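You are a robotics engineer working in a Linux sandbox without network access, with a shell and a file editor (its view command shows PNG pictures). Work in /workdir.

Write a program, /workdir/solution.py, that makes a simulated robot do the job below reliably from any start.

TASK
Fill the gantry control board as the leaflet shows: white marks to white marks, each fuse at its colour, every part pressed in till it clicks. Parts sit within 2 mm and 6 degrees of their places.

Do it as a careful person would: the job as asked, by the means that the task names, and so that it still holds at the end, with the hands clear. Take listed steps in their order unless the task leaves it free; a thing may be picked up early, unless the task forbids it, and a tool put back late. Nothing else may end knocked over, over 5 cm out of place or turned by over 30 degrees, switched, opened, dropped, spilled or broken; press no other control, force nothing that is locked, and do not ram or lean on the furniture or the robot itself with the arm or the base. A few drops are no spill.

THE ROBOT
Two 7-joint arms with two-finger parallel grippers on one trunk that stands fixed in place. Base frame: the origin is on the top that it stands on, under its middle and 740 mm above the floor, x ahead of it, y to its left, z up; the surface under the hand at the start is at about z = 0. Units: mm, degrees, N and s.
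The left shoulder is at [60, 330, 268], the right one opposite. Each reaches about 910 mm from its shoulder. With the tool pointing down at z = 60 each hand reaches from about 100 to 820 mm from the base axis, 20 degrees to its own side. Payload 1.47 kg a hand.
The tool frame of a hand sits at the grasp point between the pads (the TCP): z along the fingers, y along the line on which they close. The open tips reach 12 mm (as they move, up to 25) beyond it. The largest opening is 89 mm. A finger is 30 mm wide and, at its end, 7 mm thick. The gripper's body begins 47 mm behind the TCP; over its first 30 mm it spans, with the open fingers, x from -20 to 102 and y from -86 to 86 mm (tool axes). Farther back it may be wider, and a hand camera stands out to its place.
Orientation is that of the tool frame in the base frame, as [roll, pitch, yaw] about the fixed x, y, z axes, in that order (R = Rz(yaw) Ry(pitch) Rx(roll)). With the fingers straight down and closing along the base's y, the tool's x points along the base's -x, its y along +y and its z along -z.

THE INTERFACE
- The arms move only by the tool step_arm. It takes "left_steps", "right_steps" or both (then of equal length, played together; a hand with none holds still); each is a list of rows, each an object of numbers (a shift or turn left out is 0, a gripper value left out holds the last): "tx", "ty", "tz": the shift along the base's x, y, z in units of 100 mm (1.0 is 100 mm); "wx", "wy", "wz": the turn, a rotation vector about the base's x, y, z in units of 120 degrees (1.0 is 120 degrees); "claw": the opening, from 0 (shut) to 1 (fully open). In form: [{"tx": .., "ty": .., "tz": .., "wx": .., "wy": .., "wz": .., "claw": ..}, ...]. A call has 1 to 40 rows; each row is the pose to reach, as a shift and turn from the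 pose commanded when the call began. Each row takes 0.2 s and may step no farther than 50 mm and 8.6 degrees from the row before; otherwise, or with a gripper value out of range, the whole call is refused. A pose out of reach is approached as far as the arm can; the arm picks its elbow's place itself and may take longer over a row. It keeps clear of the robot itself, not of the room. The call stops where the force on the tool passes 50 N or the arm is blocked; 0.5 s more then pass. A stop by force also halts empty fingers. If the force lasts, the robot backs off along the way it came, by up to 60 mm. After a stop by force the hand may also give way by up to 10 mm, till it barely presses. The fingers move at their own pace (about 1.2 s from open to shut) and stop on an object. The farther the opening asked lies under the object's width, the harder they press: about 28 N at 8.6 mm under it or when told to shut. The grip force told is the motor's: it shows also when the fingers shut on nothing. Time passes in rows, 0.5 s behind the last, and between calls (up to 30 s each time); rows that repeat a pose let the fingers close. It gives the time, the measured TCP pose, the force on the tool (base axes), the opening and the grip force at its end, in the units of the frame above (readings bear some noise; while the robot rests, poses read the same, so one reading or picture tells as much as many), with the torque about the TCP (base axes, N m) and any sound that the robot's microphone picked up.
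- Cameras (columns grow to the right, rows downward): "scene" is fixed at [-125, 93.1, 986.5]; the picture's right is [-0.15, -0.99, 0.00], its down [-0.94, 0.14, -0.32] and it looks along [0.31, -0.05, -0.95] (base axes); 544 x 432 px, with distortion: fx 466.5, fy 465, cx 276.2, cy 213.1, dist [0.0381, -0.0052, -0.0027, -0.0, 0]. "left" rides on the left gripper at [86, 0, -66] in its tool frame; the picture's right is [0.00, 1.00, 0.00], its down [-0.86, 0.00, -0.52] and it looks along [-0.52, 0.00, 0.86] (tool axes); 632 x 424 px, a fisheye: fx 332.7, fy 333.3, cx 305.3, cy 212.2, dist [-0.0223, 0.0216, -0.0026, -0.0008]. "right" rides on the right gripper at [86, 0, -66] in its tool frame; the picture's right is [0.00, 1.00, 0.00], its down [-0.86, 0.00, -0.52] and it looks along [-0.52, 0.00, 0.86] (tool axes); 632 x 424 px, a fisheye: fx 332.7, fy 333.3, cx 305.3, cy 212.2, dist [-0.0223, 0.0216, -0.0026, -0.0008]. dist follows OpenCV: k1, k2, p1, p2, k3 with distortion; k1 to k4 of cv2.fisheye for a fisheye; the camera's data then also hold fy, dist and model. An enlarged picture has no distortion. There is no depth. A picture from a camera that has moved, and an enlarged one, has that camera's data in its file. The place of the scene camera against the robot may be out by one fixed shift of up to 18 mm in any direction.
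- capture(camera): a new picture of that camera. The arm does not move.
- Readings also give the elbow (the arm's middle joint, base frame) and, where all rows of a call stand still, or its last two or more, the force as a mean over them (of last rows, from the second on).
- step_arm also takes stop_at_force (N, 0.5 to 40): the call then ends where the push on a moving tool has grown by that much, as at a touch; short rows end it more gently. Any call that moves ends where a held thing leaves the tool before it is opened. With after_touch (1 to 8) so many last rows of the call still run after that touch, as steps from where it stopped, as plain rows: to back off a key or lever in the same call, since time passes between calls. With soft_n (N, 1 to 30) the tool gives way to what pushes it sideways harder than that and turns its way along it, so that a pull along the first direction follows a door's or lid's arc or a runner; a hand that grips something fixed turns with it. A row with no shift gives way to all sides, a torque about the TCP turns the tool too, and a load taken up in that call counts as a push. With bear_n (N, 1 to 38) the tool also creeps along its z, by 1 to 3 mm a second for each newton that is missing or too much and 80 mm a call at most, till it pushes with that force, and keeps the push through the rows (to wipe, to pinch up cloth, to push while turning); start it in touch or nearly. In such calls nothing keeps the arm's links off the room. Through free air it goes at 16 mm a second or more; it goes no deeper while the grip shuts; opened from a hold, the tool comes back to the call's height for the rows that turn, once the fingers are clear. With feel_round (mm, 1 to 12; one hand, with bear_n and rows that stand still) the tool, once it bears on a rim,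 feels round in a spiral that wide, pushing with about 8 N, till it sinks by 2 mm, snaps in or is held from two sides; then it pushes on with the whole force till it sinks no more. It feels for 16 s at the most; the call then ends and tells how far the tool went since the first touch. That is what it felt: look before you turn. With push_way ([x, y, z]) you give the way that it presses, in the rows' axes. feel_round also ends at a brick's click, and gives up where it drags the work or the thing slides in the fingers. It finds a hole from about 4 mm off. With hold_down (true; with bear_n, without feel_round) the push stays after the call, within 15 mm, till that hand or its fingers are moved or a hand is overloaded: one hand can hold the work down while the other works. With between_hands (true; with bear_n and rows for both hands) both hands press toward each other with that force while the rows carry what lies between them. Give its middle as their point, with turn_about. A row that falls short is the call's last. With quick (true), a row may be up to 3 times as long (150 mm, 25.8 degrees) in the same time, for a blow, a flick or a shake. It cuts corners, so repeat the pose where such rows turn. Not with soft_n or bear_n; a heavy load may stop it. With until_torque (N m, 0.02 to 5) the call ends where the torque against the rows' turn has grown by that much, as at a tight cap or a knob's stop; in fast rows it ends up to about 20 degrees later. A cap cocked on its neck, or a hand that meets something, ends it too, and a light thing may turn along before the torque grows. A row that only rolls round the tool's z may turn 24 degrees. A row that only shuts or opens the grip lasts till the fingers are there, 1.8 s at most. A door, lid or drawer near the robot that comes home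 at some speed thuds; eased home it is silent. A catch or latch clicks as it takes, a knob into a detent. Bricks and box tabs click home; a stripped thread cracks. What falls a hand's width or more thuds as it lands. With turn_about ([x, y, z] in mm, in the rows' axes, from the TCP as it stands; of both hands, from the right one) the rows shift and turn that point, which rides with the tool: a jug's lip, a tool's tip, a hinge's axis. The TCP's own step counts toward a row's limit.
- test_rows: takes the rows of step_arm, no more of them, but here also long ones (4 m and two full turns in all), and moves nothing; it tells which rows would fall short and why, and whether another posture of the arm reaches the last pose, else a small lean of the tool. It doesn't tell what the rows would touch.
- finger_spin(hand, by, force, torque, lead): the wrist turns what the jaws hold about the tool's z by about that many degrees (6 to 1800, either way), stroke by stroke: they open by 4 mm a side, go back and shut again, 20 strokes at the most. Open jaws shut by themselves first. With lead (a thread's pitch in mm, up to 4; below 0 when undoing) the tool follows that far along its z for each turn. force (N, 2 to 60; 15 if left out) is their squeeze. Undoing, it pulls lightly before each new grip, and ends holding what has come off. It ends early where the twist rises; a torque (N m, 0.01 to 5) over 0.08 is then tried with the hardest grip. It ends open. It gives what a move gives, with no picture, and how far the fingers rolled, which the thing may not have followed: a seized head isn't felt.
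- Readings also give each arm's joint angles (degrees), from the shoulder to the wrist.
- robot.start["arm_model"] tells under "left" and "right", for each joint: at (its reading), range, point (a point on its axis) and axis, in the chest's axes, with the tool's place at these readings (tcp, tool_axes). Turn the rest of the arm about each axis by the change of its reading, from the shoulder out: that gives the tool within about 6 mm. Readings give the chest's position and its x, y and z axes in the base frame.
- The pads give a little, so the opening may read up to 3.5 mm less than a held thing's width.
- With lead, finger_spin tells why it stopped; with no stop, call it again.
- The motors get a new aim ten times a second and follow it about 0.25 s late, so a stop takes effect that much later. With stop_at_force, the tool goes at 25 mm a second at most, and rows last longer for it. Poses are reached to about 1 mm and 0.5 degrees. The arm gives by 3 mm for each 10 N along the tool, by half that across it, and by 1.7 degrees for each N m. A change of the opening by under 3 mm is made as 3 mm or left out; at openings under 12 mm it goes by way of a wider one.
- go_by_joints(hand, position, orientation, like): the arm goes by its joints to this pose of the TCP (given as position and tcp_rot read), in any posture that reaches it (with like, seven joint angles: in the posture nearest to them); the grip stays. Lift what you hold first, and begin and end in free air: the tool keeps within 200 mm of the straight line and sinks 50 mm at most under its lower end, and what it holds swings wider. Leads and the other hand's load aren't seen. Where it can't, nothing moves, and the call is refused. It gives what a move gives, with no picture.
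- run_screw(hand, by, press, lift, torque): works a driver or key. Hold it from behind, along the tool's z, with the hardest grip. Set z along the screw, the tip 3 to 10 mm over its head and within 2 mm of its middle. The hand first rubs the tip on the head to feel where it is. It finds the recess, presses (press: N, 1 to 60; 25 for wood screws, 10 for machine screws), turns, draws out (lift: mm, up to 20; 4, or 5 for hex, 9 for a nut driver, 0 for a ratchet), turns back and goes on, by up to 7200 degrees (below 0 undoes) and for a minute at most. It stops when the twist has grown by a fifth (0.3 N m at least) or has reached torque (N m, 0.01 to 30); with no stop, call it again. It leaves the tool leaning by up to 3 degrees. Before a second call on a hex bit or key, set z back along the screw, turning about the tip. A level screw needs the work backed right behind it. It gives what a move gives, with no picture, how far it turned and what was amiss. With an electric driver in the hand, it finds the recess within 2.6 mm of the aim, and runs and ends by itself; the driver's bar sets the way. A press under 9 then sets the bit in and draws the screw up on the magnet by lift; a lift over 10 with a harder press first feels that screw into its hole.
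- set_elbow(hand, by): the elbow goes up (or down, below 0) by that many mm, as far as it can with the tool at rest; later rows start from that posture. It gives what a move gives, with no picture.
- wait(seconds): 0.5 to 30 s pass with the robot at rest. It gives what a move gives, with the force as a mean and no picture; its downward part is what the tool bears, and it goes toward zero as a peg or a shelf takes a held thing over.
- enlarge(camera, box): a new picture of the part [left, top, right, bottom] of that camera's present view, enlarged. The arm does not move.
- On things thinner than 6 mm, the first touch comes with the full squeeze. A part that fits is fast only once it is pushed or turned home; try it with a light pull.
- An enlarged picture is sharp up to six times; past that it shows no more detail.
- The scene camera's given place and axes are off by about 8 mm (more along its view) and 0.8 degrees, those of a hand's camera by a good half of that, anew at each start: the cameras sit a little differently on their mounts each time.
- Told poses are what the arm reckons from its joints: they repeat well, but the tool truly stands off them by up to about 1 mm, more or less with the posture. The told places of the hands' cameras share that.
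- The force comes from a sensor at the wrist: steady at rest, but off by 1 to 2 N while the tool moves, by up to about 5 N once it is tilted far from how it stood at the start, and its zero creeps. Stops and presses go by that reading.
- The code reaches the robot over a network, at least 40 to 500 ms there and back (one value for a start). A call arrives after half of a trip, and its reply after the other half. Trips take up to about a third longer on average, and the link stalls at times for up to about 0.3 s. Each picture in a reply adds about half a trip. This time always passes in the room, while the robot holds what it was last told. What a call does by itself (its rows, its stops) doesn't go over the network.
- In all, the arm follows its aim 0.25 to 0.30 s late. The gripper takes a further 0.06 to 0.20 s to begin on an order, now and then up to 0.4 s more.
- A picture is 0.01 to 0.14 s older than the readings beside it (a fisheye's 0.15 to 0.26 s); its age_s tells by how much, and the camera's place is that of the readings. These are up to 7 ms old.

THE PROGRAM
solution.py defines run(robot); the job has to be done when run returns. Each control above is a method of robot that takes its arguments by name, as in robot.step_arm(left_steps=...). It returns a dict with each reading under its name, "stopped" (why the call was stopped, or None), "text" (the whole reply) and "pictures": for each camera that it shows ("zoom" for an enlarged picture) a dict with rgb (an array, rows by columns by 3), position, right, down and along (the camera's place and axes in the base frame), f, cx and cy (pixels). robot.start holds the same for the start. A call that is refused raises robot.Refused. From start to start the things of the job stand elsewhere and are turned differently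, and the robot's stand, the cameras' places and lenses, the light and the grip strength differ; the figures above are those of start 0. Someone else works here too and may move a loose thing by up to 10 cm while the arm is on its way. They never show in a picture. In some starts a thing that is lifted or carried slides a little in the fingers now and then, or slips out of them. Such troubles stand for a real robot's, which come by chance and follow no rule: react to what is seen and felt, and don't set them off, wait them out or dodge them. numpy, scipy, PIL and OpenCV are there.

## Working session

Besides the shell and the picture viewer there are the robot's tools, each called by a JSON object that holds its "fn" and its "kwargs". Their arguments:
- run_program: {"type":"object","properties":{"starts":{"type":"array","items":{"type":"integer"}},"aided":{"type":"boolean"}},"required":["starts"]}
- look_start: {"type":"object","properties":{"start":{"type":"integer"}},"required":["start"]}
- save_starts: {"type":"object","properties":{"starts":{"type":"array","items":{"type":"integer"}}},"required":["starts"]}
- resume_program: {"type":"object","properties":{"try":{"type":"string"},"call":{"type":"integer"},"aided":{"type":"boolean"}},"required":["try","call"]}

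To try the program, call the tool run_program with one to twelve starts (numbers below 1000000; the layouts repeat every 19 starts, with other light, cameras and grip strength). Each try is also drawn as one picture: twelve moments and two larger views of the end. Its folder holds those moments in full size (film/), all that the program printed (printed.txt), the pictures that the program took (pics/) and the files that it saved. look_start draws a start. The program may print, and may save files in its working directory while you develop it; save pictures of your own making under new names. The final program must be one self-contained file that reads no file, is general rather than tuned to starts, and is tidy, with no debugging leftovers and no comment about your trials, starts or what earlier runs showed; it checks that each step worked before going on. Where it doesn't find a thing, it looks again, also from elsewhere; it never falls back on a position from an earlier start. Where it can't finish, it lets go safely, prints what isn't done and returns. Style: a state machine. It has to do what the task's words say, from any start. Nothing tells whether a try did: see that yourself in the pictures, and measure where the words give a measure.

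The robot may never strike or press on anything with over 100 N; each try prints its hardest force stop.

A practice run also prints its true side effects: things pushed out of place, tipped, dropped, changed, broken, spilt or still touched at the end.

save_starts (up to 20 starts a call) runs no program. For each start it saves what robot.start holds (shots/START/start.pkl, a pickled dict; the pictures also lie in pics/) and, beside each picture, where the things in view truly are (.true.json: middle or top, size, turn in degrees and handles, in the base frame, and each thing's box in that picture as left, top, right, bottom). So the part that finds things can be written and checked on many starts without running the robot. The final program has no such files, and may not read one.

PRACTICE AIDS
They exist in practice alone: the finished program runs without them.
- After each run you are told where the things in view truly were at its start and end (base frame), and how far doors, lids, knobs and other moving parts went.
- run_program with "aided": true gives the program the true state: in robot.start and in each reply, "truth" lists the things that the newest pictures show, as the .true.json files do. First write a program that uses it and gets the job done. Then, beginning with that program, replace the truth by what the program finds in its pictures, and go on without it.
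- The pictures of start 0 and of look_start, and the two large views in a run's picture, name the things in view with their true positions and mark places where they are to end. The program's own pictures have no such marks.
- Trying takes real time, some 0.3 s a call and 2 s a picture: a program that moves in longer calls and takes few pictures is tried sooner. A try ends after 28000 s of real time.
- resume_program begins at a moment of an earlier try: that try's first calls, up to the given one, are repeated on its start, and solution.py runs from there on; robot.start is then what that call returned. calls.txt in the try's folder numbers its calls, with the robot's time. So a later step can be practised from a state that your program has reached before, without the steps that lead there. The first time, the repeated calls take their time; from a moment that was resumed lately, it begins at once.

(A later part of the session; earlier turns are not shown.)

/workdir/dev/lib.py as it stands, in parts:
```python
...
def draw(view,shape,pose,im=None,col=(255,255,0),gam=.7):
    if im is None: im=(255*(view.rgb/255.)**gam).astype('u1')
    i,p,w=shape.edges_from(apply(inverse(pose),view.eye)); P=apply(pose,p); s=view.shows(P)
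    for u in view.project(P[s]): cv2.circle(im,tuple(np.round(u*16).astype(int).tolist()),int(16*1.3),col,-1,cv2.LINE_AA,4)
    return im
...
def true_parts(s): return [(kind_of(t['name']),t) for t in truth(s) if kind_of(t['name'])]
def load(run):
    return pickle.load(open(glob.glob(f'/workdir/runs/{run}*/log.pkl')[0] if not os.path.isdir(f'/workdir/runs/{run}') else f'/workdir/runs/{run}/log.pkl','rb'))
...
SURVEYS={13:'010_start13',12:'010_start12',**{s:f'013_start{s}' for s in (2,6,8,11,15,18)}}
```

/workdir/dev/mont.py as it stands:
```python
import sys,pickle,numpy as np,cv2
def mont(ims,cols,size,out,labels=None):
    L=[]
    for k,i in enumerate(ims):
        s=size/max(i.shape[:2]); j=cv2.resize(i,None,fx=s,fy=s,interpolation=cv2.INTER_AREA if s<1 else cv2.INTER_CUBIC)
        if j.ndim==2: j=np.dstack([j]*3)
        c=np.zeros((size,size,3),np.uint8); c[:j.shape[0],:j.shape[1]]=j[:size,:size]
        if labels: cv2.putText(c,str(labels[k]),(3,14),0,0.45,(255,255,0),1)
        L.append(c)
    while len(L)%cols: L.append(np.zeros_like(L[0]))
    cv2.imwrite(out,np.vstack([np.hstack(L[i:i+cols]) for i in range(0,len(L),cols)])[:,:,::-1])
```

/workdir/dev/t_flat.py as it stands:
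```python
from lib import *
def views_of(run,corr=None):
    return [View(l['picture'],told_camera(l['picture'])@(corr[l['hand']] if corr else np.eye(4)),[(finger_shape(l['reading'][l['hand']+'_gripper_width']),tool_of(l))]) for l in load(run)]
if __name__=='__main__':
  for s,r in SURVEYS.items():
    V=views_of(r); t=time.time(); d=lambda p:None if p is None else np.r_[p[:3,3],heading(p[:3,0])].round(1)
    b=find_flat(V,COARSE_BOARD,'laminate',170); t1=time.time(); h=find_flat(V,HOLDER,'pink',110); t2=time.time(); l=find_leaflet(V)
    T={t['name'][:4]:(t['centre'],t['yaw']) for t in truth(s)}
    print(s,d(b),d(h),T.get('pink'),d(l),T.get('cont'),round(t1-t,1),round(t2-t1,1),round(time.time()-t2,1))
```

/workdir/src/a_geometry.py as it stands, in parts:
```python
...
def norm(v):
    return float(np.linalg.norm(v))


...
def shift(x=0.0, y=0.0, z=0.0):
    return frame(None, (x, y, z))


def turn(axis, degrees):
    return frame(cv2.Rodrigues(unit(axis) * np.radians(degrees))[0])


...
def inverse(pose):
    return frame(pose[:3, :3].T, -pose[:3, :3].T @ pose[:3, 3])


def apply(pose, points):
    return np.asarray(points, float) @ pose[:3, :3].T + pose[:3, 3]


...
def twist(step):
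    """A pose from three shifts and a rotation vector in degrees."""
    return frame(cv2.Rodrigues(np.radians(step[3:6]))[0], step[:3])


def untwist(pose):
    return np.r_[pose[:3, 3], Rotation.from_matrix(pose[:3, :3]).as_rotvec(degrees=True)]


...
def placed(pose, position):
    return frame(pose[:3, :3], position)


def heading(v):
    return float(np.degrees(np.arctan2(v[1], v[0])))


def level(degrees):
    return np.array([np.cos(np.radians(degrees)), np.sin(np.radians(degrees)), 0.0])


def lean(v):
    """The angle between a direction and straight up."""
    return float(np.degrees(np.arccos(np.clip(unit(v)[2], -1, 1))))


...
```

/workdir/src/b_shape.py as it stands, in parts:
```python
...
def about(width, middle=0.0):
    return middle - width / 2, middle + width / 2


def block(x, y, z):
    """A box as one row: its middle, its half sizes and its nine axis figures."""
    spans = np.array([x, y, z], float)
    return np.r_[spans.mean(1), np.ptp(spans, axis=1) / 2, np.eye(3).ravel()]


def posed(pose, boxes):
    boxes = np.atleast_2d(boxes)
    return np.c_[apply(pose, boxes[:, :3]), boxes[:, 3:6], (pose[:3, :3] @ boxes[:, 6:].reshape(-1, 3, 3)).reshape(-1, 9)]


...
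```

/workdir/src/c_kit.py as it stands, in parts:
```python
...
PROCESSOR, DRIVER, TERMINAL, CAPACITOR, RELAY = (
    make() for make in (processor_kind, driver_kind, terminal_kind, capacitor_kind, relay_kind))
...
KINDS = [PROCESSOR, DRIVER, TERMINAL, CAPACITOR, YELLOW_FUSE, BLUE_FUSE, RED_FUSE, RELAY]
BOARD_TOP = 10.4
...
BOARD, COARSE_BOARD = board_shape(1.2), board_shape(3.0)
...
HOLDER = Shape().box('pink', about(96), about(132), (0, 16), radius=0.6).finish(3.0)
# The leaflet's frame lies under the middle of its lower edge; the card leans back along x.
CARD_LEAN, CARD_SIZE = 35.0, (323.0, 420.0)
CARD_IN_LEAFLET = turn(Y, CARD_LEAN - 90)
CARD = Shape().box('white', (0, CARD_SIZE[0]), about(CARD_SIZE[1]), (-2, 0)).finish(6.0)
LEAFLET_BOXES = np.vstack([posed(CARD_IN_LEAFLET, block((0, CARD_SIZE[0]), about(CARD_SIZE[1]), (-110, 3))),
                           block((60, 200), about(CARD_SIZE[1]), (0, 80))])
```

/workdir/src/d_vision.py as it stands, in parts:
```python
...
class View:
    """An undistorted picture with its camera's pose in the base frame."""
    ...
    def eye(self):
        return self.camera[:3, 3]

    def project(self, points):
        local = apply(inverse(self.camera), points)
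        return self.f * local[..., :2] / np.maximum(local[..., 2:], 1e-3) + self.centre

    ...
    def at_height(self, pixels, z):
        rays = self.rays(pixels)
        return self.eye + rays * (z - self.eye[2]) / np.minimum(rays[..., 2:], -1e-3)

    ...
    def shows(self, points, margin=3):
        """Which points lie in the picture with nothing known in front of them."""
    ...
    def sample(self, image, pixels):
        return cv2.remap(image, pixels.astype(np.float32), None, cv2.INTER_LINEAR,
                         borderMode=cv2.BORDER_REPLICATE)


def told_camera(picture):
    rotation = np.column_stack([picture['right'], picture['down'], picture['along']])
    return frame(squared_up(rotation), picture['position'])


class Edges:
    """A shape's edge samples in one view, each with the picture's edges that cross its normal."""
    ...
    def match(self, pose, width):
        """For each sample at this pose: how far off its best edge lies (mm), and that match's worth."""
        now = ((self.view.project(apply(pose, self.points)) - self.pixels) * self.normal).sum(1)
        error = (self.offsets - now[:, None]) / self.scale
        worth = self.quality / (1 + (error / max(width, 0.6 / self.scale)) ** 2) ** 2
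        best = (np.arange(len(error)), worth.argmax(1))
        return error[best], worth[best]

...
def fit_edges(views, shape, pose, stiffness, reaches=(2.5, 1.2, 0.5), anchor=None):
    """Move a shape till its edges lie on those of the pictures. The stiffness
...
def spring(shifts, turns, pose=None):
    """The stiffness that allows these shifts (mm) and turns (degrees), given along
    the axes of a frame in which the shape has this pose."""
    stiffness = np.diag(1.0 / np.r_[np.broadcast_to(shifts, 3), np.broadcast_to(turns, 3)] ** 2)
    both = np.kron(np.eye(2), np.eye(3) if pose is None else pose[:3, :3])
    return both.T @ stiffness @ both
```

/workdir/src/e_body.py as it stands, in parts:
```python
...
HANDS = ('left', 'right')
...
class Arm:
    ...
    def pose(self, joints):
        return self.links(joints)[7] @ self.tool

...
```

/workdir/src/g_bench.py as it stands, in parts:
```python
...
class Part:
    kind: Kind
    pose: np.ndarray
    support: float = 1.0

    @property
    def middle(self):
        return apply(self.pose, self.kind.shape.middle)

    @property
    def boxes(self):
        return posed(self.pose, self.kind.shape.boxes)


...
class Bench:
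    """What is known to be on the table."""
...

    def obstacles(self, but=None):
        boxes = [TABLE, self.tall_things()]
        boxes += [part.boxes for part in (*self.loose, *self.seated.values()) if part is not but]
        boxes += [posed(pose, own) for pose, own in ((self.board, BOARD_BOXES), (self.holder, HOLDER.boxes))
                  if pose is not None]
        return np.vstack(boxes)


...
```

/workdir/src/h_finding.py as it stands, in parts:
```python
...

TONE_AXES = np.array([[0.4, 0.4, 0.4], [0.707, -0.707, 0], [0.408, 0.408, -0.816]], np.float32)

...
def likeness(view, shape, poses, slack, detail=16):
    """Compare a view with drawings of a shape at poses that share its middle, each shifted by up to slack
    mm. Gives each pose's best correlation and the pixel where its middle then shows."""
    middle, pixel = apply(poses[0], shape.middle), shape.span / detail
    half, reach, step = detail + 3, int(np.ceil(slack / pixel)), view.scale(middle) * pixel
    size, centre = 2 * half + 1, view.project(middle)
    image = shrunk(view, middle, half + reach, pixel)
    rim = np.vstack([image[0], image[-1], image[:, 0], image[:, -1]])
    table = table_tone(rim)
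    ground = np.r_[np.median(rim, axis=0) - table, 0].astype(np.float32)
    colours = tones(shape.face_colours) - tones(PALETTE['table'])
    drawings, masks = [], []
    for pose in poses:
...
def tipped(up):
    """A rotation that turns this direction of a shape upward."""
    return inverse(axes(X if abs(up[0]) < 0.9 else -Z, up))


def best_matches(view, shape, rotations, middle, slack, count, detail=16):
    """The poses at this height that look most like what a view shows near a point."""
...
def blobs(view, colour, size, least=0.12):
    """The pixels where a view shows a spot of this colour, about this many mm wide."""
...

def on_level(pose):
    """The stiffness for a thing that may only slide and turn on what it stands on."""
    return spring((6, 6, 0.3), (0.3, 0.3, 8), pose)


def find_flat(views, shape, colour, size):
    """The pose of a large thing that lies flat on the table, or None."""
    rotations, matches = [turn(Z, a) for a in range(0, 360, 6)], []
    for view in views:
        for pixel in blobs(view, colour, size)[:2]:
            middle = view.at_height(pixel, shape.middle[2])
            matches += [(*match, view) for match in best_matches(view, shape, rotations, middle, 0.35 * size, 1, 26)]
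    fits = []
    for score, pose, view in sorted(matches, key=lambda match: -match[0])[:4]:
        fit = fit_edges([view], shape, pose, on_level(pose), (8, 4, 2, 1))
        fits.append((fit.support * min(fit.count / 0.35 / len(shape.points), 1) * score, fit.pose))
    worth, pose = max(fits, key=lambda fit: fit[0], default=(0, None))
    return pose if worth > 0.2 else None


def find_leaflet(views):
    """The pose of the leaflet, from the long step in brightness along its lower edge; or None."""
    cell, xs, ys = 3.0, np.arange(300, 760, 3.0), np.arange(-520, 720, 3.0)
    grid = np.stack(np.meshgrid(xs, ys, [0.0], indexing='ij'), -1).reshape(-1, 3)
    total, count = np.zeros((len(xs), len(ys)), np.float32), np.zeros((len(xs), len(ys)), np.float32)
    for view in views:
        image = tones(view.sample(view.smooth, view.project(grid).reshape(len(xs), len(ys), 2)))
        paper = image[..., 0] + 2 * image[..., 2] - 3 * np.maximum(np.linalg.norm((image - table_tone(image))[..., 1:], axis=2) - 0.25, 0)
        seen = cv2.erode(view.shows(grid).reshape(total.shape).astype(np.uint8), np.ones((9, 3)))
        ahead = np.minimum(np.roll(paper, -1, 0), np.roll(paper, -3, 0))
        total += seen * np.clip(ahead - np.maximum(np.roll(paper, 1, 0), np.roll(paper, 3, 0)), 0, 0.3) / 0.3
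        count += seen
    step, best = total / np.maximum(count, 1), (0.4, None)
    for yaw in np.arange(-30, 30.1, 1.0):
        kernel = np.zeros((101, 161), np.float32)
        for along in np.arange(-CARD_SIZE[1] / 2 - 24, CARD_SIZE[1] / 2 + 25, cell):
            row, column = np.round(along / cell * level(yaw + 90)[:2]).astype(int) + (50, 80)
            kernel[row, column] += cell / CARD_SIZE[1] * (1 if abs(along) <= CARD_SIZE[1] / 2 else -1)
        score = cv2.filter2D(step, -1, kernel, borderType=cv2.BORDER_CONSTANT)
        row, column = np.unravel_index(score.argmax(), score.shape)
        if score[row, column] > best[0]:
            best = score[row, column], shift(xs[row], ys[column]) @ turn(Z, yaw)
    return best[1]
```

```bash
cd /workdir; python - <<'E'
p='src/h_finding.py'; s=open(p).read()
s=s.replace("np.ones((9, 3)))","np.ones((9, 3)), borderValue=0)")
s=s.replace("kernel[row, column] += cell / CARD_SIZE[1] * (1 if abs(along) <= CARD_SIZE[1] / 2 else -1)","kernel[row, column] += cell / (CARD_SIZE[1] if abs(along) <= CARD_SIZE[1] / 2 else -60)")
open(p,'w').write(s)
E
cd dev; python t_flat.py | cut -c1-150; python - <<'E'
from t_flat import *
ims=[]
for s in (13,6,11):
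  for i,v in enumerate(views_of(SURVEYS[s])):
    for px in blobs(v,'laminate',170)[:2]:
        m=v.at_height(px,COARSE_BOARD.middle[2]); sc,pose=best_matches(v,COARSE_BOARD,[turn(Z,a) for a in range(0,360,6)],m,60,1,26)[0]
        if sc>.3:
            f=fit_edges([v],COARSE_BOARD,pose,on_level(pose),(8,4,2,1)); print(s,i,m.round(),round(sc,2),pose[:3,3].round(),round(heading(pose[:3,0])),f.pose[:3,3].round(),round(f.support,2),f.count,len(COARSE_BOARD.points))
E
```

```text
13 None [ 331.3 -195.7   -1.5   -0.1] ([335.0, -195.0, 8.0], -90.0) [693. 260.   0.   0.] ([562.0, 52.0, 133.0], -90.0) 0.3 0.3 0.3
12 [246.1 189.   -1.8  -0.5] [178.8 -40.1   0.1  25.4] ([175.0, -41.0, 8.0], -65.0) [ 654. -184.    0.    0.] ([504.0, 207.0, 133.0], -88.0) 0.3 0.3 0
2 [294.8  33.9  -1.3  -0.3] [ 333.4 -200.2    0.    -0.1] ([335.0, -195.0, 8.0], -90.0) [480.  56.   0.  -2.] ([576.0, 56.0, 133.0], -91.0) 0.3 0.3 0.
6 None [ 335.9 -205.3    0.    -0.9] ([333.0, -192.0, 8.0], -91.0) [693. 317.   0.   0.] ([550.0, -50.0, 133.0], -93.0) 0.3 0.3 0.4
8 [347.3 194.5  -3.9  -0.1] [386.1 -45.   -0.1   0.1] ([385.0, -45.0, 8.0], -90.0) [510. 131.   0.   0.] ([607.0, 128.0, 133.0], -89.0) 0.4 0.3 0.3
11 None [ 400.8 -185.3    0.     1.9] ([390.0, -475.0, 16.0], 176.0) [522.  41.   0.  -1.] None 0.3 0.2 0.4
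15 [289.6  40.8  -1.    0.2] [ 335.  -190.4   -1.7    0.1] ([340.0, -475.0, 16.0], 176.0) [483.  29.   0.   0.] None 0.3 0.3 0.4
18 [340.7 137.7  -1.6   0.6] [381.3 -97.   -1.1  -0.3] ([385.0, -95.0, 8.0], -90.0) [504.  89.   0.   0.] ([604.0, 89.0, 133.0], -90.0) 0.3 0.3 0.4
13 6 [297.  -4.  16.] 0.4 [334.  -4.   0.] 90 [336.  -5.  -0.] 0.27 324 890
13 11 [297. -63.  16.] 0.44 [297.  -2.   0.] -90 [296.  -7.  -0.] 0.41 59 890
6 6 [297.  -5.  16.] 0.49 [303.  34.   0.] 0 [302.  33.  -0.] 0.35 405 890
6 7 [318. 161.  16.] 0.36 [301. 134.   0.] -6 [300. 133.   0.] 0.17 395 890
6 10 [273. -59.  16.] 0.3 [267. -30.   0.] 138 [269. -27.  -0.] 0.09 294 890
6 11 [296. -62.  16.] 0.46 [333.  -3.   0.] 90 [336.  -5.  -0.] 0.27 74 890
11 4 [392.  49.  16.] 0.32 [392.  26.   0.] 18 [392.  27.  -0.] 0.14 341 890
11 6 [295.  -5.  16.] 0.36 [342.  39.   0.] 0 [339.  40.   0.] 0.3 254 890
11 7 [366. 159.  16.] 0.34 [420. 129.   0.] -18 [419. 128.   0.] 0.09 391 890
11 8 [361. 155.  16.] 0.33 [302. 116.  -0.] -60 [303. 114.  -0.] 0.19 103 890
```

```bash
cd /workdir; python - <<'E'
p='src/h_finding.py'; s=open(p).read()
a=s.index("def find_flat"); b=s.index("def find_leaflet")
s=s[:a]+'''def find_flat(views, shape):
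    """The pose of a large thing that lies flat on the table, or None."""
    matches, fits = [], []
    for view in views:
        middle = view.at_height(view.size / 2, shape.middle[2])
        turns = [turn(Z, a) for a in range(0, 360, 10)]
        matches += [(*match, view) for match in best_matches(view, shape, turns, middle, 130, 2, shape.span // 9)]
    for _, pose, view in sorted(matches, key=lambda match: -match[0])[:5]:
        turns = [turn(Z, heading(pose[:3, 0]) + a) for a in range(-10, 11, 2)]
        score, pose = best_matches(view, shape, turns, apply(pose, shape.middle), 20, 1, 40)[0]
        fit = fit_edges([view], shape, pose, on_level(pose, 4), (5, 3, 1.5, 1))
        fits.append((fit.support * score * view.shows(apply(pose, shape.points)).mean(), fit.pose))
    worth, pose = max(fits, key=lambda fit: fit[0])
    return pose if worth > 0.1 else None


'''+s[b:]
s=s.replace('''def on_level(pose):
    """The stiffness for a thing that may only slide and turn on what it stands on."""
    return spring((6, 6, 0.3), (0.3, 0.3, 8), pose)''','''def on_level(pose, sink=0.3):
    """The stiffness for a thing that may only slide and turn on what it stands on."""
    return spring((6, 6, sink), (0.3, 0.3, 8), pose)''')
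s=s.replace("    half, reach, step = detail + 3,","    half, reach, step = int(detail) + 3,")
open(p,'w').write(s)
E
cd dev; sed -i "s/,'laminate',170//; s/,'pink',110//" t_flat.py; sed -i 's/^    worth, pose = max(fits, key=lambda fit: fit\[0\])/&/' ../src/h_finding.py; python t_flat.py | cut -c1-170; python - <<'E'
from t_flat import *
ims=[]
for s,p in ((8,(510,129,1)),(18,(507,89,0)),(2,(480,56,-1))):
  V=views_of(SURVEYS[s]); pose=shift(p[0],p[1])@turn(Z,p[2])@CARD_IN_LEAFLET
  for i in (2,3,8,9):
    f=fit_edges([V[i]],CARD,pose,spring(3,(.5,5,.5)),(10,6,3,2)); print(s,i,f.pose[:3,3].round(1),round(90-lean(f.pose[:3,2]),1),round(f.support,2),f.count)
    if s!=2: ims.append(draw(V[i],CARD,pose))
mont(ims,4,400,'/workdir/viz/a.png')
E
```

```text
13 [295.8  36.   -1.5  -0.1] [ 331.2 -195.6   -2.4   -0.1] ([335.0, -195.0, 8.0], -90.0) [693. 260.   0.   0.] ([562.0, 52.0, 133.0], -90.0) 0.6 0.4 0.4
12 [246.2 188.9  -2.2  -0.5] [178.8 -40.1   0.2  25.4] ([175.0, -41.0, 8.0], -65.0) [ 654. -184.    0.    0.] ([504.0, 207.0, 133.0], -88.0) 0.5 0.4 0.4
2 [296.4  35.8  -5.9  -0.5] [ 330.1 -197.1   -6.7   -0.6] ([335.0, -195.0, 8.0], -90.0) [480.  56.   0.  -2.] ([576.0, 56.0, 133.0], -91.0) 0.5 0.4 0.4
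6 [299.1  34.2   9.2  -0. ] [ 329.1 -195.8    7.9   -0.9] ([333.0, -192.0, 8.0], -91.0) [693. 317.   0.   0.] ([550.0, -50.0, 133.0], -93.0) 0.6 0.4 0.4
8 [347.3 194.1  -6.3  -0.2] [ 386.1  -45.    -0.3 -179.9] ([385.0, -45.0, 8.0], -90.0) [510. 131.   0.   0.] ([607.0, 128.0, 133.0], -89.0) 0.5 0.4 0.4
11 [343.6  38.8   7.4   0.1] [ 399.2 -183.9    5.9    1.7] ([390.0, -475.0, 16.0], 176.0) [522.  41.   0.  -1.] None 0.5 0.4 0.4
15 [287.   40.3  -2.2   0.2] [ 334.8 -190.4   -3.9 -179.9] ([340.0, -475.0, 16.0], 176.0) [483.  29.   0.   0.] None 0.5 0.4 0.4
18 [340.7 137.7  -1.8   0.6] [381.8 -97.   -3.9 179.8] ([385.0, -95.0, 8.0], -90.0) [504.  89.   0.   0.] ([604.0, 89.0, 133.0], -90.0) 0.5 0.4 0.4
8 2 [512.1 130.4  -0.5] 31.0 0.62 88
8 3 [512.8 131.3   0.7] 37.9 0.75 73
8 8 [508.6 131.8  -0.3] 30.9 0.76 76
8 9 [508.9 127.9  -0.3] 31.8 0.54 40
18 2 [505.2  86.8   1.2] 31.2 0.7 56
18 3 [504.4  89.    0. ] 38.4 0.6 81
18 8 [506.3  89.3   0. ] 30.4 0.98 76
18 9 [506.5  90.8   0.3] 30.4 0.72 80
2 2 [479.7  54.5   0.7] 31.8 0.65 14
2 3 [479.6  59.2   0.4] 41.6 0.58 74
2 8 [479.6  59.4  -1.1] 32.7 0.42 69
2 9 [477.3  56.1   0.3] 31.1 0.72 108
```

View /workdir/viz/a.png

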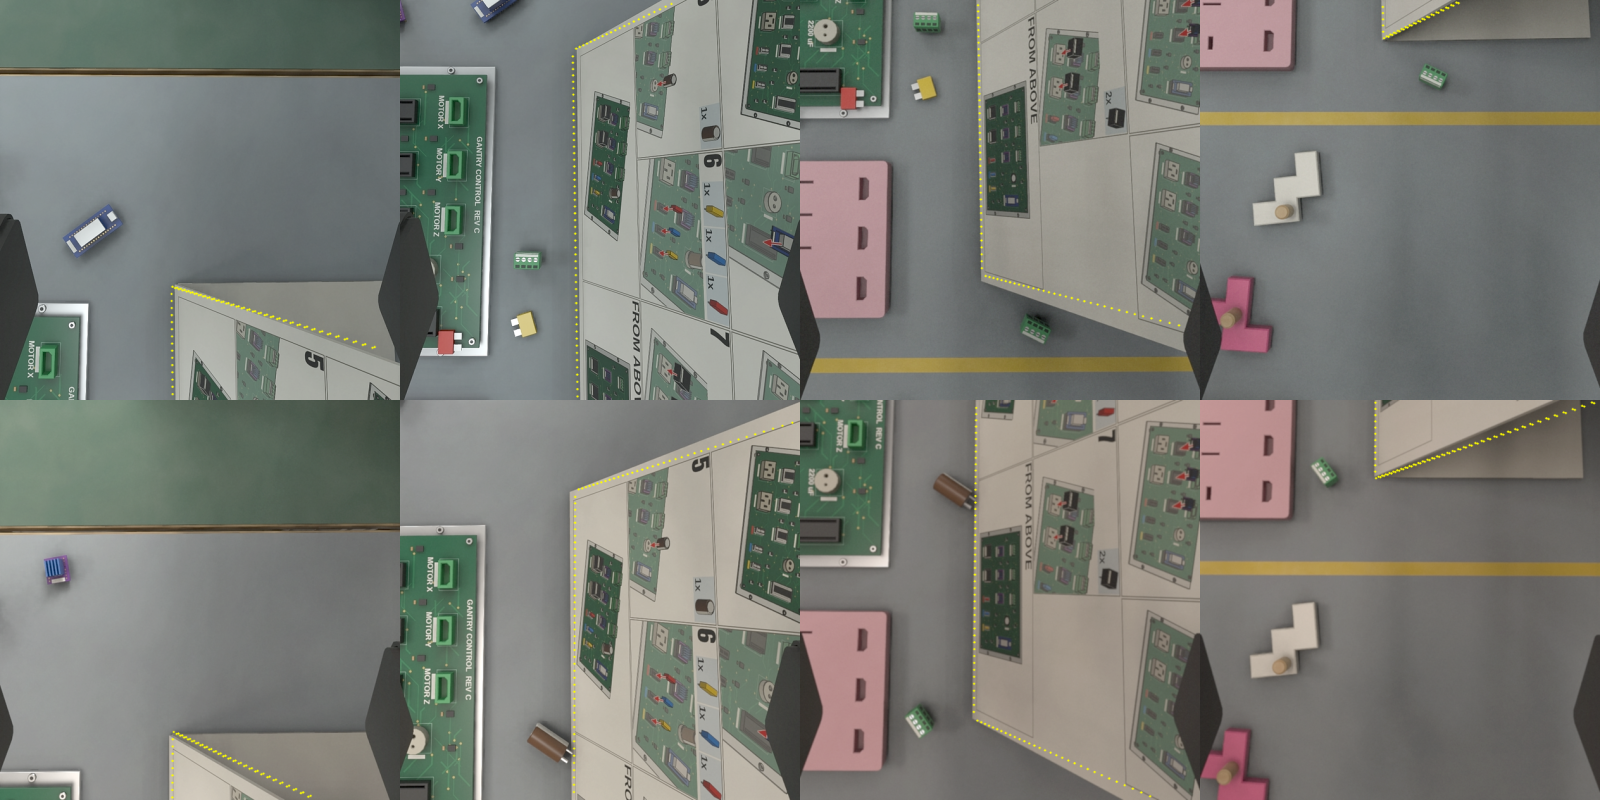

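```bash
cd /workdir; python - <<'E'
p='src/c_kit.py'; s=open(p).read()
s=s.replace("CARD_LEAN, CARD_SIZE = 35.0, (323.0, 420.0)","CARD_LEAN, CARD_SIZE = 30.0, (306.0, 420.0)")
s=s.replace("""LEAFLET_BOXES = np.vstack([posed(CARD_IN_LEAFLET, block((0, CARD_SIZE[0]), about(CARD_SIZE[1]), (-110, 3))),
                           block((60, 200), about(CARD_SIZE[1]), (0, 80))])""","""LEAFLET_BOXES = np.vstack([posed(CARD_IN_LEAFLET, block((0, CARD_SIZE[0]), about(CARD_SIZE[1] + 4), (-90, 3))),
                           block((60, 195), about(CARD_SIZE[1] + 4), (0, 80))])""")
open(p,'w').write(s)
p='src/g_bench.py'; s=open(p).read()
s=s.replace("""    support: float = 1.0

""","""    worth: float = 1.0

""")
s=s.replace("""    def obstacles(self, but=None):""","""    def floor(self, point):
        \"\"\"The height of what a thing at this point would lie on.\"\"\"
        for pose, half, height in ((self.board, (80, 120), BOARD_TOP + 1), (self.holder, HOLDER.high[:2], HOLDER.high[2])):
            if pose is not None and (np.abs(apply(inverse(pose), point)[:2]) < half).all():
                return height
        return 0.0

    def obstacles(self, but=None):""")
open(p,'w').write(s)
p='src/h_finding.py'; s=open(p).read()
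a=s.index("    step, best = total / np.maximum")
s=s[:a]+'''    step, yaws, scores = total / np.maximum(count, 1), np.arange(-30, 31), []
    for yaw in yaws:
        kernel = np.zeros((101, 161), np.float32)
        for along in np.arange(-CARD_SIZE[1] / 2 - 24, CARD_SIZE[1] / 2 + 25, cell):
            row, column = np.round(along / cell * level(yaw + 90)[:2]).astype(int) + (50, 80)
            kernel[row, column] += cell / (CARD_SIZE[1] if abs(along) <= CARD_SIZE[1] / 2 else -60)
        scores.append(cv2.filter2D(step, -1, kernel, borderType=cv2.BORDER_CONSTANT))
    scores, fits = np.array(scores), []
    for _ in range(3):
        yaw, row, column = np.unravel_index(scores.argmax(), scores.shape)
        pose = shift(xs[row], ys[column]) @ turn(Z, yaws[yaw]) @ CARD_IN_LEAFLET
        fit = fit_edges(views, CARD, pose, on_level(pose), (8, 4))
        sides = [edges.match(fit.pose, 3.0)[1][edges.points[:, 0] > 10]
                 for edges in (Edges(view, CARD, fit.pose, 4) for view in views) if len(edges.index)]
        fits.append((scores.max() * np.concatenate([[0], *sides]).mean(), fit.pose @ inverse(CARD_IN_LEAFLET)))
        scores[:, max(row - 12, 0):row + 13] = 0
    worth, pose = max(fits, key=lambda fit: fit[0])
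    return pose if worth > 0.15 else None


def judged(views, kind, fit):
    """A fitted part, with how well its colours and edges agree with the views (0 to 1)."""
    alike = np.mean([likeness(view, kind.shape, [fit.pose], 0.1, 22)[0][0] for view in views])
    return Part(kind, fit.pose, max(alike, 0) ** 2 * (0.4 + 0.6 * fit.support))


def part_at_rest(view, kind, pixel, bench, slack=9.0):
    """The part, lying or standing in a usual way, that best explains a view near a pixel."""
    shape, floor, matches = kind.shape, bench.floor(view.at_height(pixel, 12)), []
    rests = [(up, floor - ((shape.hull - shape.middle) @ up).min()) for up in kind.rests]
    if floor == HOLDER.high[2]:
        rests.append((Z, floor + shape.middle[2]))
    for up, height in rests:
        rotations = [turn(Z, a) @ tipped(up) for a in range(0, 360, 12)]
        matches += best_matches(view, shape, rotations, view.at_height(pixel, height), slack, 2)
    best = sorted(matches, key=lambda match: -match[0])[:3]
    fits = [fit_edges([view], shape, pose, resting(kind, pose)) for score, pose in best if score > max(0.45, best[0][0] - 0.06)]
    return max((judged([view], kind, fit) for fit in fits), key=lambda part: part.worth, default=None)


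def resting(kind, pose):
    """The stiffness for a part at rest; a round one that lies may also roll."""
    stiffness = on_level(pose, 0.8)
    if kind.round and lean(pose[:3, 2]) > 45:
        stiffness[5, :] = stiffness[:, 5] = 0
        stiffness[5, 5] = 1 / 20 ** 2
    return stiffness


def find_parts(view, kinds, bench):
    """The parts of these kinds that a view seems to show."""
    parts = []
    for kind in kinds:
        for pixel in blobs(view, kind.colour, 1.1 * kind.shape.span)[:10]:
            spot = view.at_height(pixel, 10)
            around = spot + 0.7 * kind.shape.span * np.array([X, Y, -X, -Y])
            if view.shows(around).all() and all(norm((spot - part.middle)[:2]) > 12 for part in bench.seated.values()):
                parts.append(part_at_rest(view, kind, pixel, bench, 0.55 * kind.shape.span))
    return [part for part in parts if part and part.worth > LEAST_WORTH]


def distinct(parts):
    """Of sightings that overlap, only the best."""
    kept = []
    for part in sorted(parts, key=lambda part: -part.worth):
        if all(norm((part.middle - other.middle)[:2]) > 0.42 * (part.kind.shape.span + other.kind.shape.span) for other in kept):
            kept.append(part)
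    return kept


def calibrate(sights, board):
    """The board's pose and each camera's error on its mount, from fits of the board in several views.
    A sight is the hand, the told pose of its camera and the board's pose as that camera saw it."""
    def unpack(values):
        errors = {hand: twist(values[3 + 6 * i:9 + 6 * i]) for i, hand in enumerate(HANDS)}
        return shift(*values[:2]) @ turn(Z, values[2]), errors

    def misfits(values):
        pose, errors = unpack(values)
        apart = [untwist(inverse(told @ errors[hand] @ seen) @ pose) / np.repeat((0.6, 0.15), 3) for hand, told, seen in sights]
        return np.concatenate(apart + [values[3:] / np.tile(np.repeat((5, 0.6), 3), 2)])

    return unpack(least_squares(misfits, np.r_[board[:2, 3], heading(board[:3, 0]), np.zeros(12)], loss='soft_l1').x)
'''
s=s.replace("TONE_AXES =","LEAST_WORTH = 0.2\nTONE_AXES =")
open(p,'w').write(s)
E
cat > dev/t_parts.py <<'E'
from t_flat import *
def setup(r):
    L=load(r); V=views_of(r); bench=Bench(); board=find_flat(V,COARSE_BOARD); board[2,3]=0; sights=[]
    for l,v in zip(L,V):
        if v.shows(apply(board,BOARD.points)).mean()>.4:
            sc,p=best_matches(v,COARSE_BOARD,[placed(board,(0,0,0))],apply(board,BOARD.middle),20,1,50)[0]
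            f=fit_edges([v],BOARD,p,spring(10,1),(4,2,1,.7))
            if f.support>.4: sights.append((l['hand'],v.camera,inverse(v.camera)@f.pose))
    bench.board,corr=calibrate(sights,board); V=views_of(r,corr); bench.holder=find_flat(V,HOLDER); bench.leaflet=find_leaflet(V)
    for v in V:
        if bench.leaflet is not None: v.blockers.append((CARD,bench.leaflet@CARD_IN_LEAFLET))
    return V,bench,len(sights)
if __name__=='__main__':
  ims=[];lab=[]
  for s,r in SURVEYS.items():
    V,bench,n=setup(r); t=time.time(); d=lambda p:None if p is None else np.r_[p[:2,3],heading(p[:3,0])].round(1)
    P=[]
    for v in V:
        for p in find_parts(v,KINDS,bench): p.view=v; P.append(p)
    P=distinct(P); print('==',s,n,d(bench.board),d(bench.leaflet),round(time.time()-t,1)); out=[]
    for k,t in sorted(true_parts(s),key=lambda a:KINDS.index(a[0])):
        c=np.array(t['centre']); m=[p for p in P if p.kind is k and norm(p.middle-c)<14]
        if m: P.remove(m[0]); out.append(f"{k.name[:3]} {m[0].worth:.2f}/{norm(m[0].middle-c):.0f}")
        else: out.append(f"{k.name[:3]} MISSED")
        if m and m[0].worth<.5: P.append(m[0]); m[0].ok=1
    print(' '.join(out)); print('   false',[(p.kind.name[:3],round(float(p.worth),2)) for p in P if not hasattr(p,'ok')])
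    for p in P:
        if p.worth>.26 or hasattr(p,'ok'): ims.append(cv2.getRectSubPix(draw(p.view,p.kind.shape,p.pose),(110,110),tuple(p.view.project(p.middle).tolist()))); lab.append(f"{s} {p.kind.name[:3]} {p.worth:.2f}{'+' if hasattr(p,'ok') else ''}")
  mont(ims[:48],12,140,'/workdir/viz/a.png',lab)
E
cd dev; python t_parts.py
```

```text
== 13 3 [289.4  38.4   0.1] [461.6  52.3   0.1] 10.6
pro 0.50/6 dri 0.35/6 dri 0.41/6 dri 0.41/6 ter 0.21/6 ter 0.35/5 ter 0.34/5 cap 0.34/13 yel 0.47/6 blu 0.53/6 red 0.65/7 rel 0.60/7 rel 0.62/6
   false [('yel', 0.26), ('yel', 0.26), ('yel', 0.25), ('yel', 0.25), ('yel', 0.25), ('ter', 0.25), ('yel', 0.25), ('yel', 0.25), ('yel', 0.24), ('yel', 0.24), ('yel', 0.24), ('yel', 0.23), ('yel', 0.23), ('yel', 0.23), ('yel', 0.23), ('ter', 0.22), ('yel', 0.22), ('rel', 0.21)]
== 12 2 [244.8 188.4  -0.5] [408.3 201.8   2. ] 12.3
pro 0.53/3 dri 0.36/2 dri 0.35/2 dri 0.41/2 ter 0.45/3 ter 0.23/0 ter 0.23/2 cap 0.46/3 yel 0.56/4 blu 0.50/4 red 0.48/10 rel 0.54/4 rel 0.65/4
   false [('yel', 0.27), ('ter', 0.26), ('yel', 0.26), ('yel', 0.26), ('yel', 0.25), ('yel', 0.25), ('yel', 0.25), ('yel', 0.25), ('yel', 0.25), ('yel', 0.25), ('yel', 0.24), ('yel', 0.24), ('yel', 0.24), ('ter', 0.24), ('yel', 0.24), ('yel', 0.24), ('yel', 0.23), ('yel', 0.23), ('ter', 0.23), ('yel', 0.23), ('ter', 0.23), ('yel', 0.23), ('yel', 0.23), ('ter', 0.23), ('yel', 0.23), ('yel', 0.23), ('yel', 0.23), ('ter', 0.23), ('yel', 0.22), ('yel', 0.22), ('ter', 0.22), ('yel', 0.22), ('yel', 0.22), ('yel', 0.22), ('rel', 0.22), ('yel', 0.22), ('yel', 0.22), ('yel', 0.22), ('yel', 0.22), ('red', 0.22), ('yel', 0.21), ('ter', 0.21), ('ter', 0.2)]
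== 2 3 [295.4  39.5  -0. ] [480.3  57.2  -1.2] 10.7
pro 0.36/2 dri 0.39/1 dri 0.47/1 dri 0.43/2 ter MISSED ter 0.27/1 ter 0.42/1 cap 0.43/3 yel 0.59/3 blu 0.39/5 red 0.75/3 rel 0.50/0 rel 0.57/2
   false [('yel', 0.25), ('yel', 0.25), ('yel', 0.25), ('yel', 0.25), ('yel', 0.25), ('yel', 0.25), ('yel', 0.25), ('yel', 0.25), ('yel', 0.24), ('yel', 0.24), ('yel', 0.24), ('yel', 0.24), ('yel', 0.24), ('yel', 0.24), ('yel', 0.23), ('ter', 0.23), ('rel', 0.23), ('yel', 0.22), ('ter', 0.22), ('ter', 0.2)]
== 6 2 [314.2  36.    0.3] [ 441.9 -218.4   -3.2] 10.0
pro MISSED dri MISSED dri MISSED dri MISSED ter MISSED ter MISSED ter MISSED cap MISSED yel MISSED blu MISSED red MISSED rel MISSED rel MISSED
   false [('yel', 0.61), ('rel', 0.56), ('rel', 0.54), ('blu', 0.52), ('cap', 0.49), ('rel', 0.47), ('dri', 0.41), ('cap', 0.37), ('ter', 0.37), ('red', 0.35), ('ter', 0.34), ('dri', 0.34), ('dri', 0.33), ('ter', 0.33), ('pro', 0.32), ('red', 0.26), ('yel', 0.26), ('dri', 0.26), ('yel', 0.24), ('yel', 0.24), ('yel', 0.24), ('yel', 0.24), ('yel', 0.24), ('yel', 0.23), ('yel', 0.23), ('yel', 0.23), ('yel', 0.22), ('ter', 0.22), ('yel', 0.22), ('yel', 0.21), ('ter', 0.2)]
== 8 1 [348.7 195.6  -0.2] [513.9 132.5   0.9] 13.8
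pro 0.61/6 dri 0.36/7 dri 0.38/6 dri 0.38/7 ter 0.22/2 ter 0.41/8 ter 0.38/6 cap 0.49/3 yel 0.59/6 blu 0.35/8 red 0.58/3 rel 0.54/6 rel 0.62/6
   false [('red', 0.29), ('red', 0.27), ('yel', 0.26), ('yel', 0.25), ('red', 0.25), ('yel', 0.25), ('yel', 0.25), ('yel', 0.25), ('yel', 0.24), ('yel', 0.24), ('yel', 0.24), ('yel', 0.24), ('yel', 0.24), ('yel', 0.24), ('yel', 0.24), ('ter', 0.24), ('yel', 0.24), ('yel', 0.24), ('yel', 0.23), ('yel', 0.23), ('yel', 0.23), ('yel', 0.23), ('yel', 0.23), ('yel', 0.23), ('yel', 0.23), ('yel', 0.22), ('ter', 0.22), ('yel', 0.22), ('yel', 0.22), ('ter', 0.22), ('yel', 0.22), ('yel', 0.22), ('yel', 0.22), ('yel', 0.22), ('ter', 0.22), ('yel', 0.22), ('yel', 0.21), ('yel', 0.21), ('rel', 0.21), ('rel', 0.21), ('yel', 0.21)]
== 11 3 [344.6  39.6   0.3] [522.4  43.8  -0.7] 9.2
pro 0.58/4 dri 0.38/2 dri 0.39/2 dri 0.35/1 ter 0.32/1 ter 0.40/1 ter MISSED cap 0.37/1 yel MISSED blu 0.39/3 red 0.61/3 rel 0.55/2 rel 0.67/2
   false [('yel', 0.27), ('ter', 0.27), ('yel', 0.26), ('yel', 0.26), ('yel', 0.25), ('yel', 0.25), ('yel', 0.25), ('yel', 0.25), ('yel', 0.25), ('yel', 0.25), ('yel', 0.24), ('yel', 0.24), ('yel', 0.24), ('yel', 0.24), ('yel', 0.24), ('yel', 0.24), ('yel', 0.23), ('yel', 0.23), ('ter', 0.22), ('ter', 0.21), ('ter', 0.21)]
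== 15 3 [290.1  40.8   0. ] [484.4  29.    0.4] 10.0
pro 0.50/5 dri 0.36/5 dri 0.39/5 dri 0.35/4 ter 0.32/4 ter 0.34/3 ter 0.41/6 cap 0.38/4 yel 0.37/6 blu 0.23/6 red 0.73/5 rel 0.63/5 rel 0.69/5
   false [('yel', 0.26), ('yel', 0.26), ('yel', 0.26), ('ter', 0.25), ('yel', 0.25), ('yel', 0.25), ('yel', 0.25), ('yel', 0.25), ('yel', 0.24), ('yel', 0.24), ('yel', 0.24), ('yel', 0.24), ('yel', 0.23), ('yel', 0.23), ('yel', 0.23), ('rel', 0.23), ('yel', 0.23), ('ter', 0.21), ('ter', 0.2)]
== 18 2 [345.4 137.6   0.2] [509.   87.7   0. ] 10.0
pro 0.60/3 dri 0.36/1 dri 0.37/3 dri 0.42/2 ter 0.22/5 ter 0.35/2 ter 0.33/3 cap 0.37/6 yel 0.52/5 blu 0.39/7 red 0.61/4 rel 0.64/3 rel 0.50/3
   false [('yel', 0.32), ('yel', 0.32), ('yel', 0.32), ('yel', 0.31), ('yel', 0.31), ('yel', 0.31), ('yel', 0.31), ('yel', 0.31), ('yel', 0.31), ('yel', 0.31), ('yel', 0.31), ('yel', 0.31), ('yel', 0.3), ('yel', 0.3), ('yel', 0.3), ('yel', 0.3), ('yel', 0.3), ('yel', 0.3), ('yel', 0.3), ('yel', 0.29), ('yel', 0.29), ('ter', 0.27), ('red', 0.26), ('red', 0.26), ('ter', 0.25), ('ter', 0.23), ('ter', 0.22), ('ter', 0.21), ('ter', 0.21)]
```

View /workdir/viz/a.png

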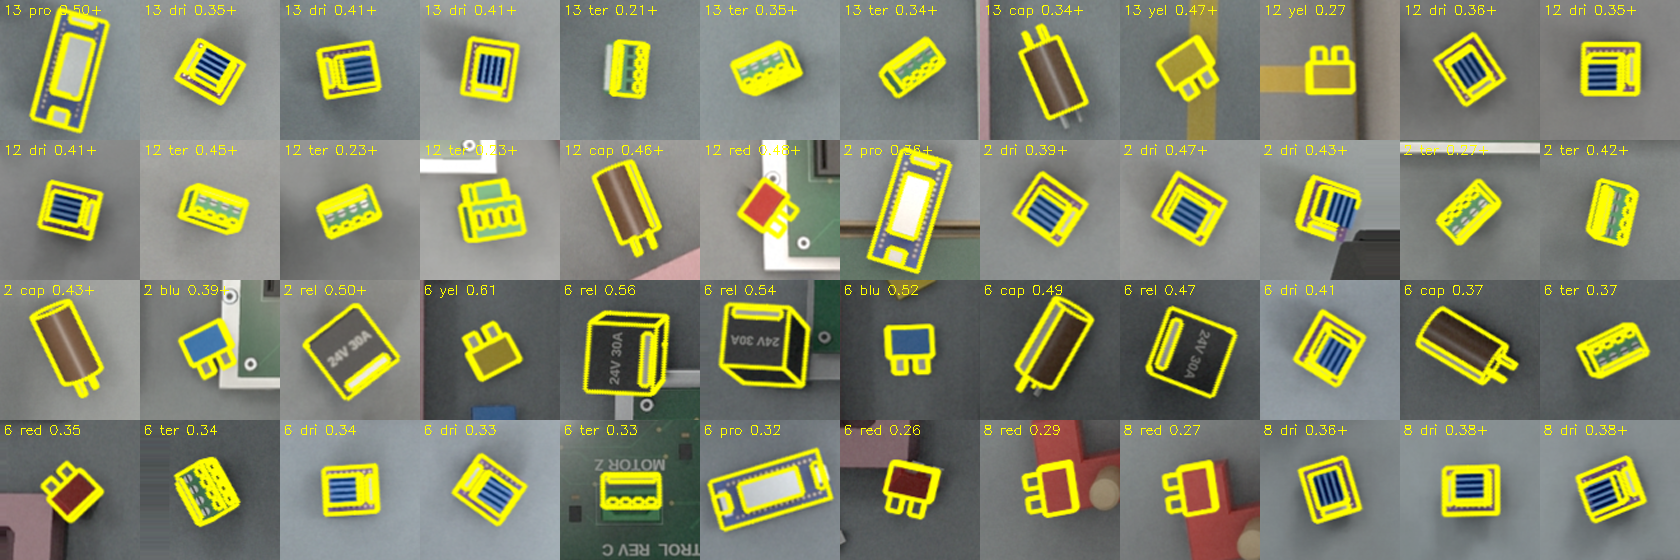

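```bash
cd /workdir/dev; python - <<'E'
from lib import *
L=pickle.load(open('/workdir/runs/005_start4/log.pkl','rb'))
off={'right':twist(np.array([-0.68,3.09,-0.87,-0.46,0.09,-0.17])),'left':np.eye(4)}
def ortho(v,T,z,half,S):
    n=int(2*half*S); a=(np.arange(n)-n/2)/S; gx,gy=np.meshgrid(a,-a)
    o=v.sample(v.rgb,v.project(apply(T,np.c_[gx.ravel(),gy.ravel(),np.full(n*n,z)])).reshape(n,n,2)); o=(255*(o/255.)**.7).astype('u1')
    for k in range(-int(half),int(half)+1):
        j=int(round(n/2+k*S)); l=12 if k%5==0 else 5
        cv2.line(o,(j,0),(j,l),(255,255,0)); cv2.line(o,(0,j),(l,j),(255,255,0))
    return o
ims=[];b=Bench()
for tag,k,zs,half in (('term',TERMINAL,[15.9],14),('drv',DRIVER,[16.8,4],14),('relay',RELAY,[25],15),('proc',PROCESSOR,[4],27)):
    l=[l for l in L if l[0]==tag][0]; v=View(l[3],told_camera(l[3])@off[l[1]]); p=part_at_rest(v,k,v.size/2,b); f=fit_edges([v],k.shape,p.pose,spring(3,2)); print(tag,p.worth,f.support)
    ims+=[ortho(v,f.pose,z,half,225/half) for z in zs]
ims+=[l[3]['rgb'][90:540,90:540] for l in L if l[0]=='cap'][1:4]
mont(ims,4,450,'/workdir/viz/a.png')
E
```

```text
term 0.21764903018968434 0.4276291918169564
drv 0.3452119495394629 0.7866284431139434
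relay 0.42424942033552715 0.9960432015576938
proc 0.44532148474786853 0.9173656623686579
```

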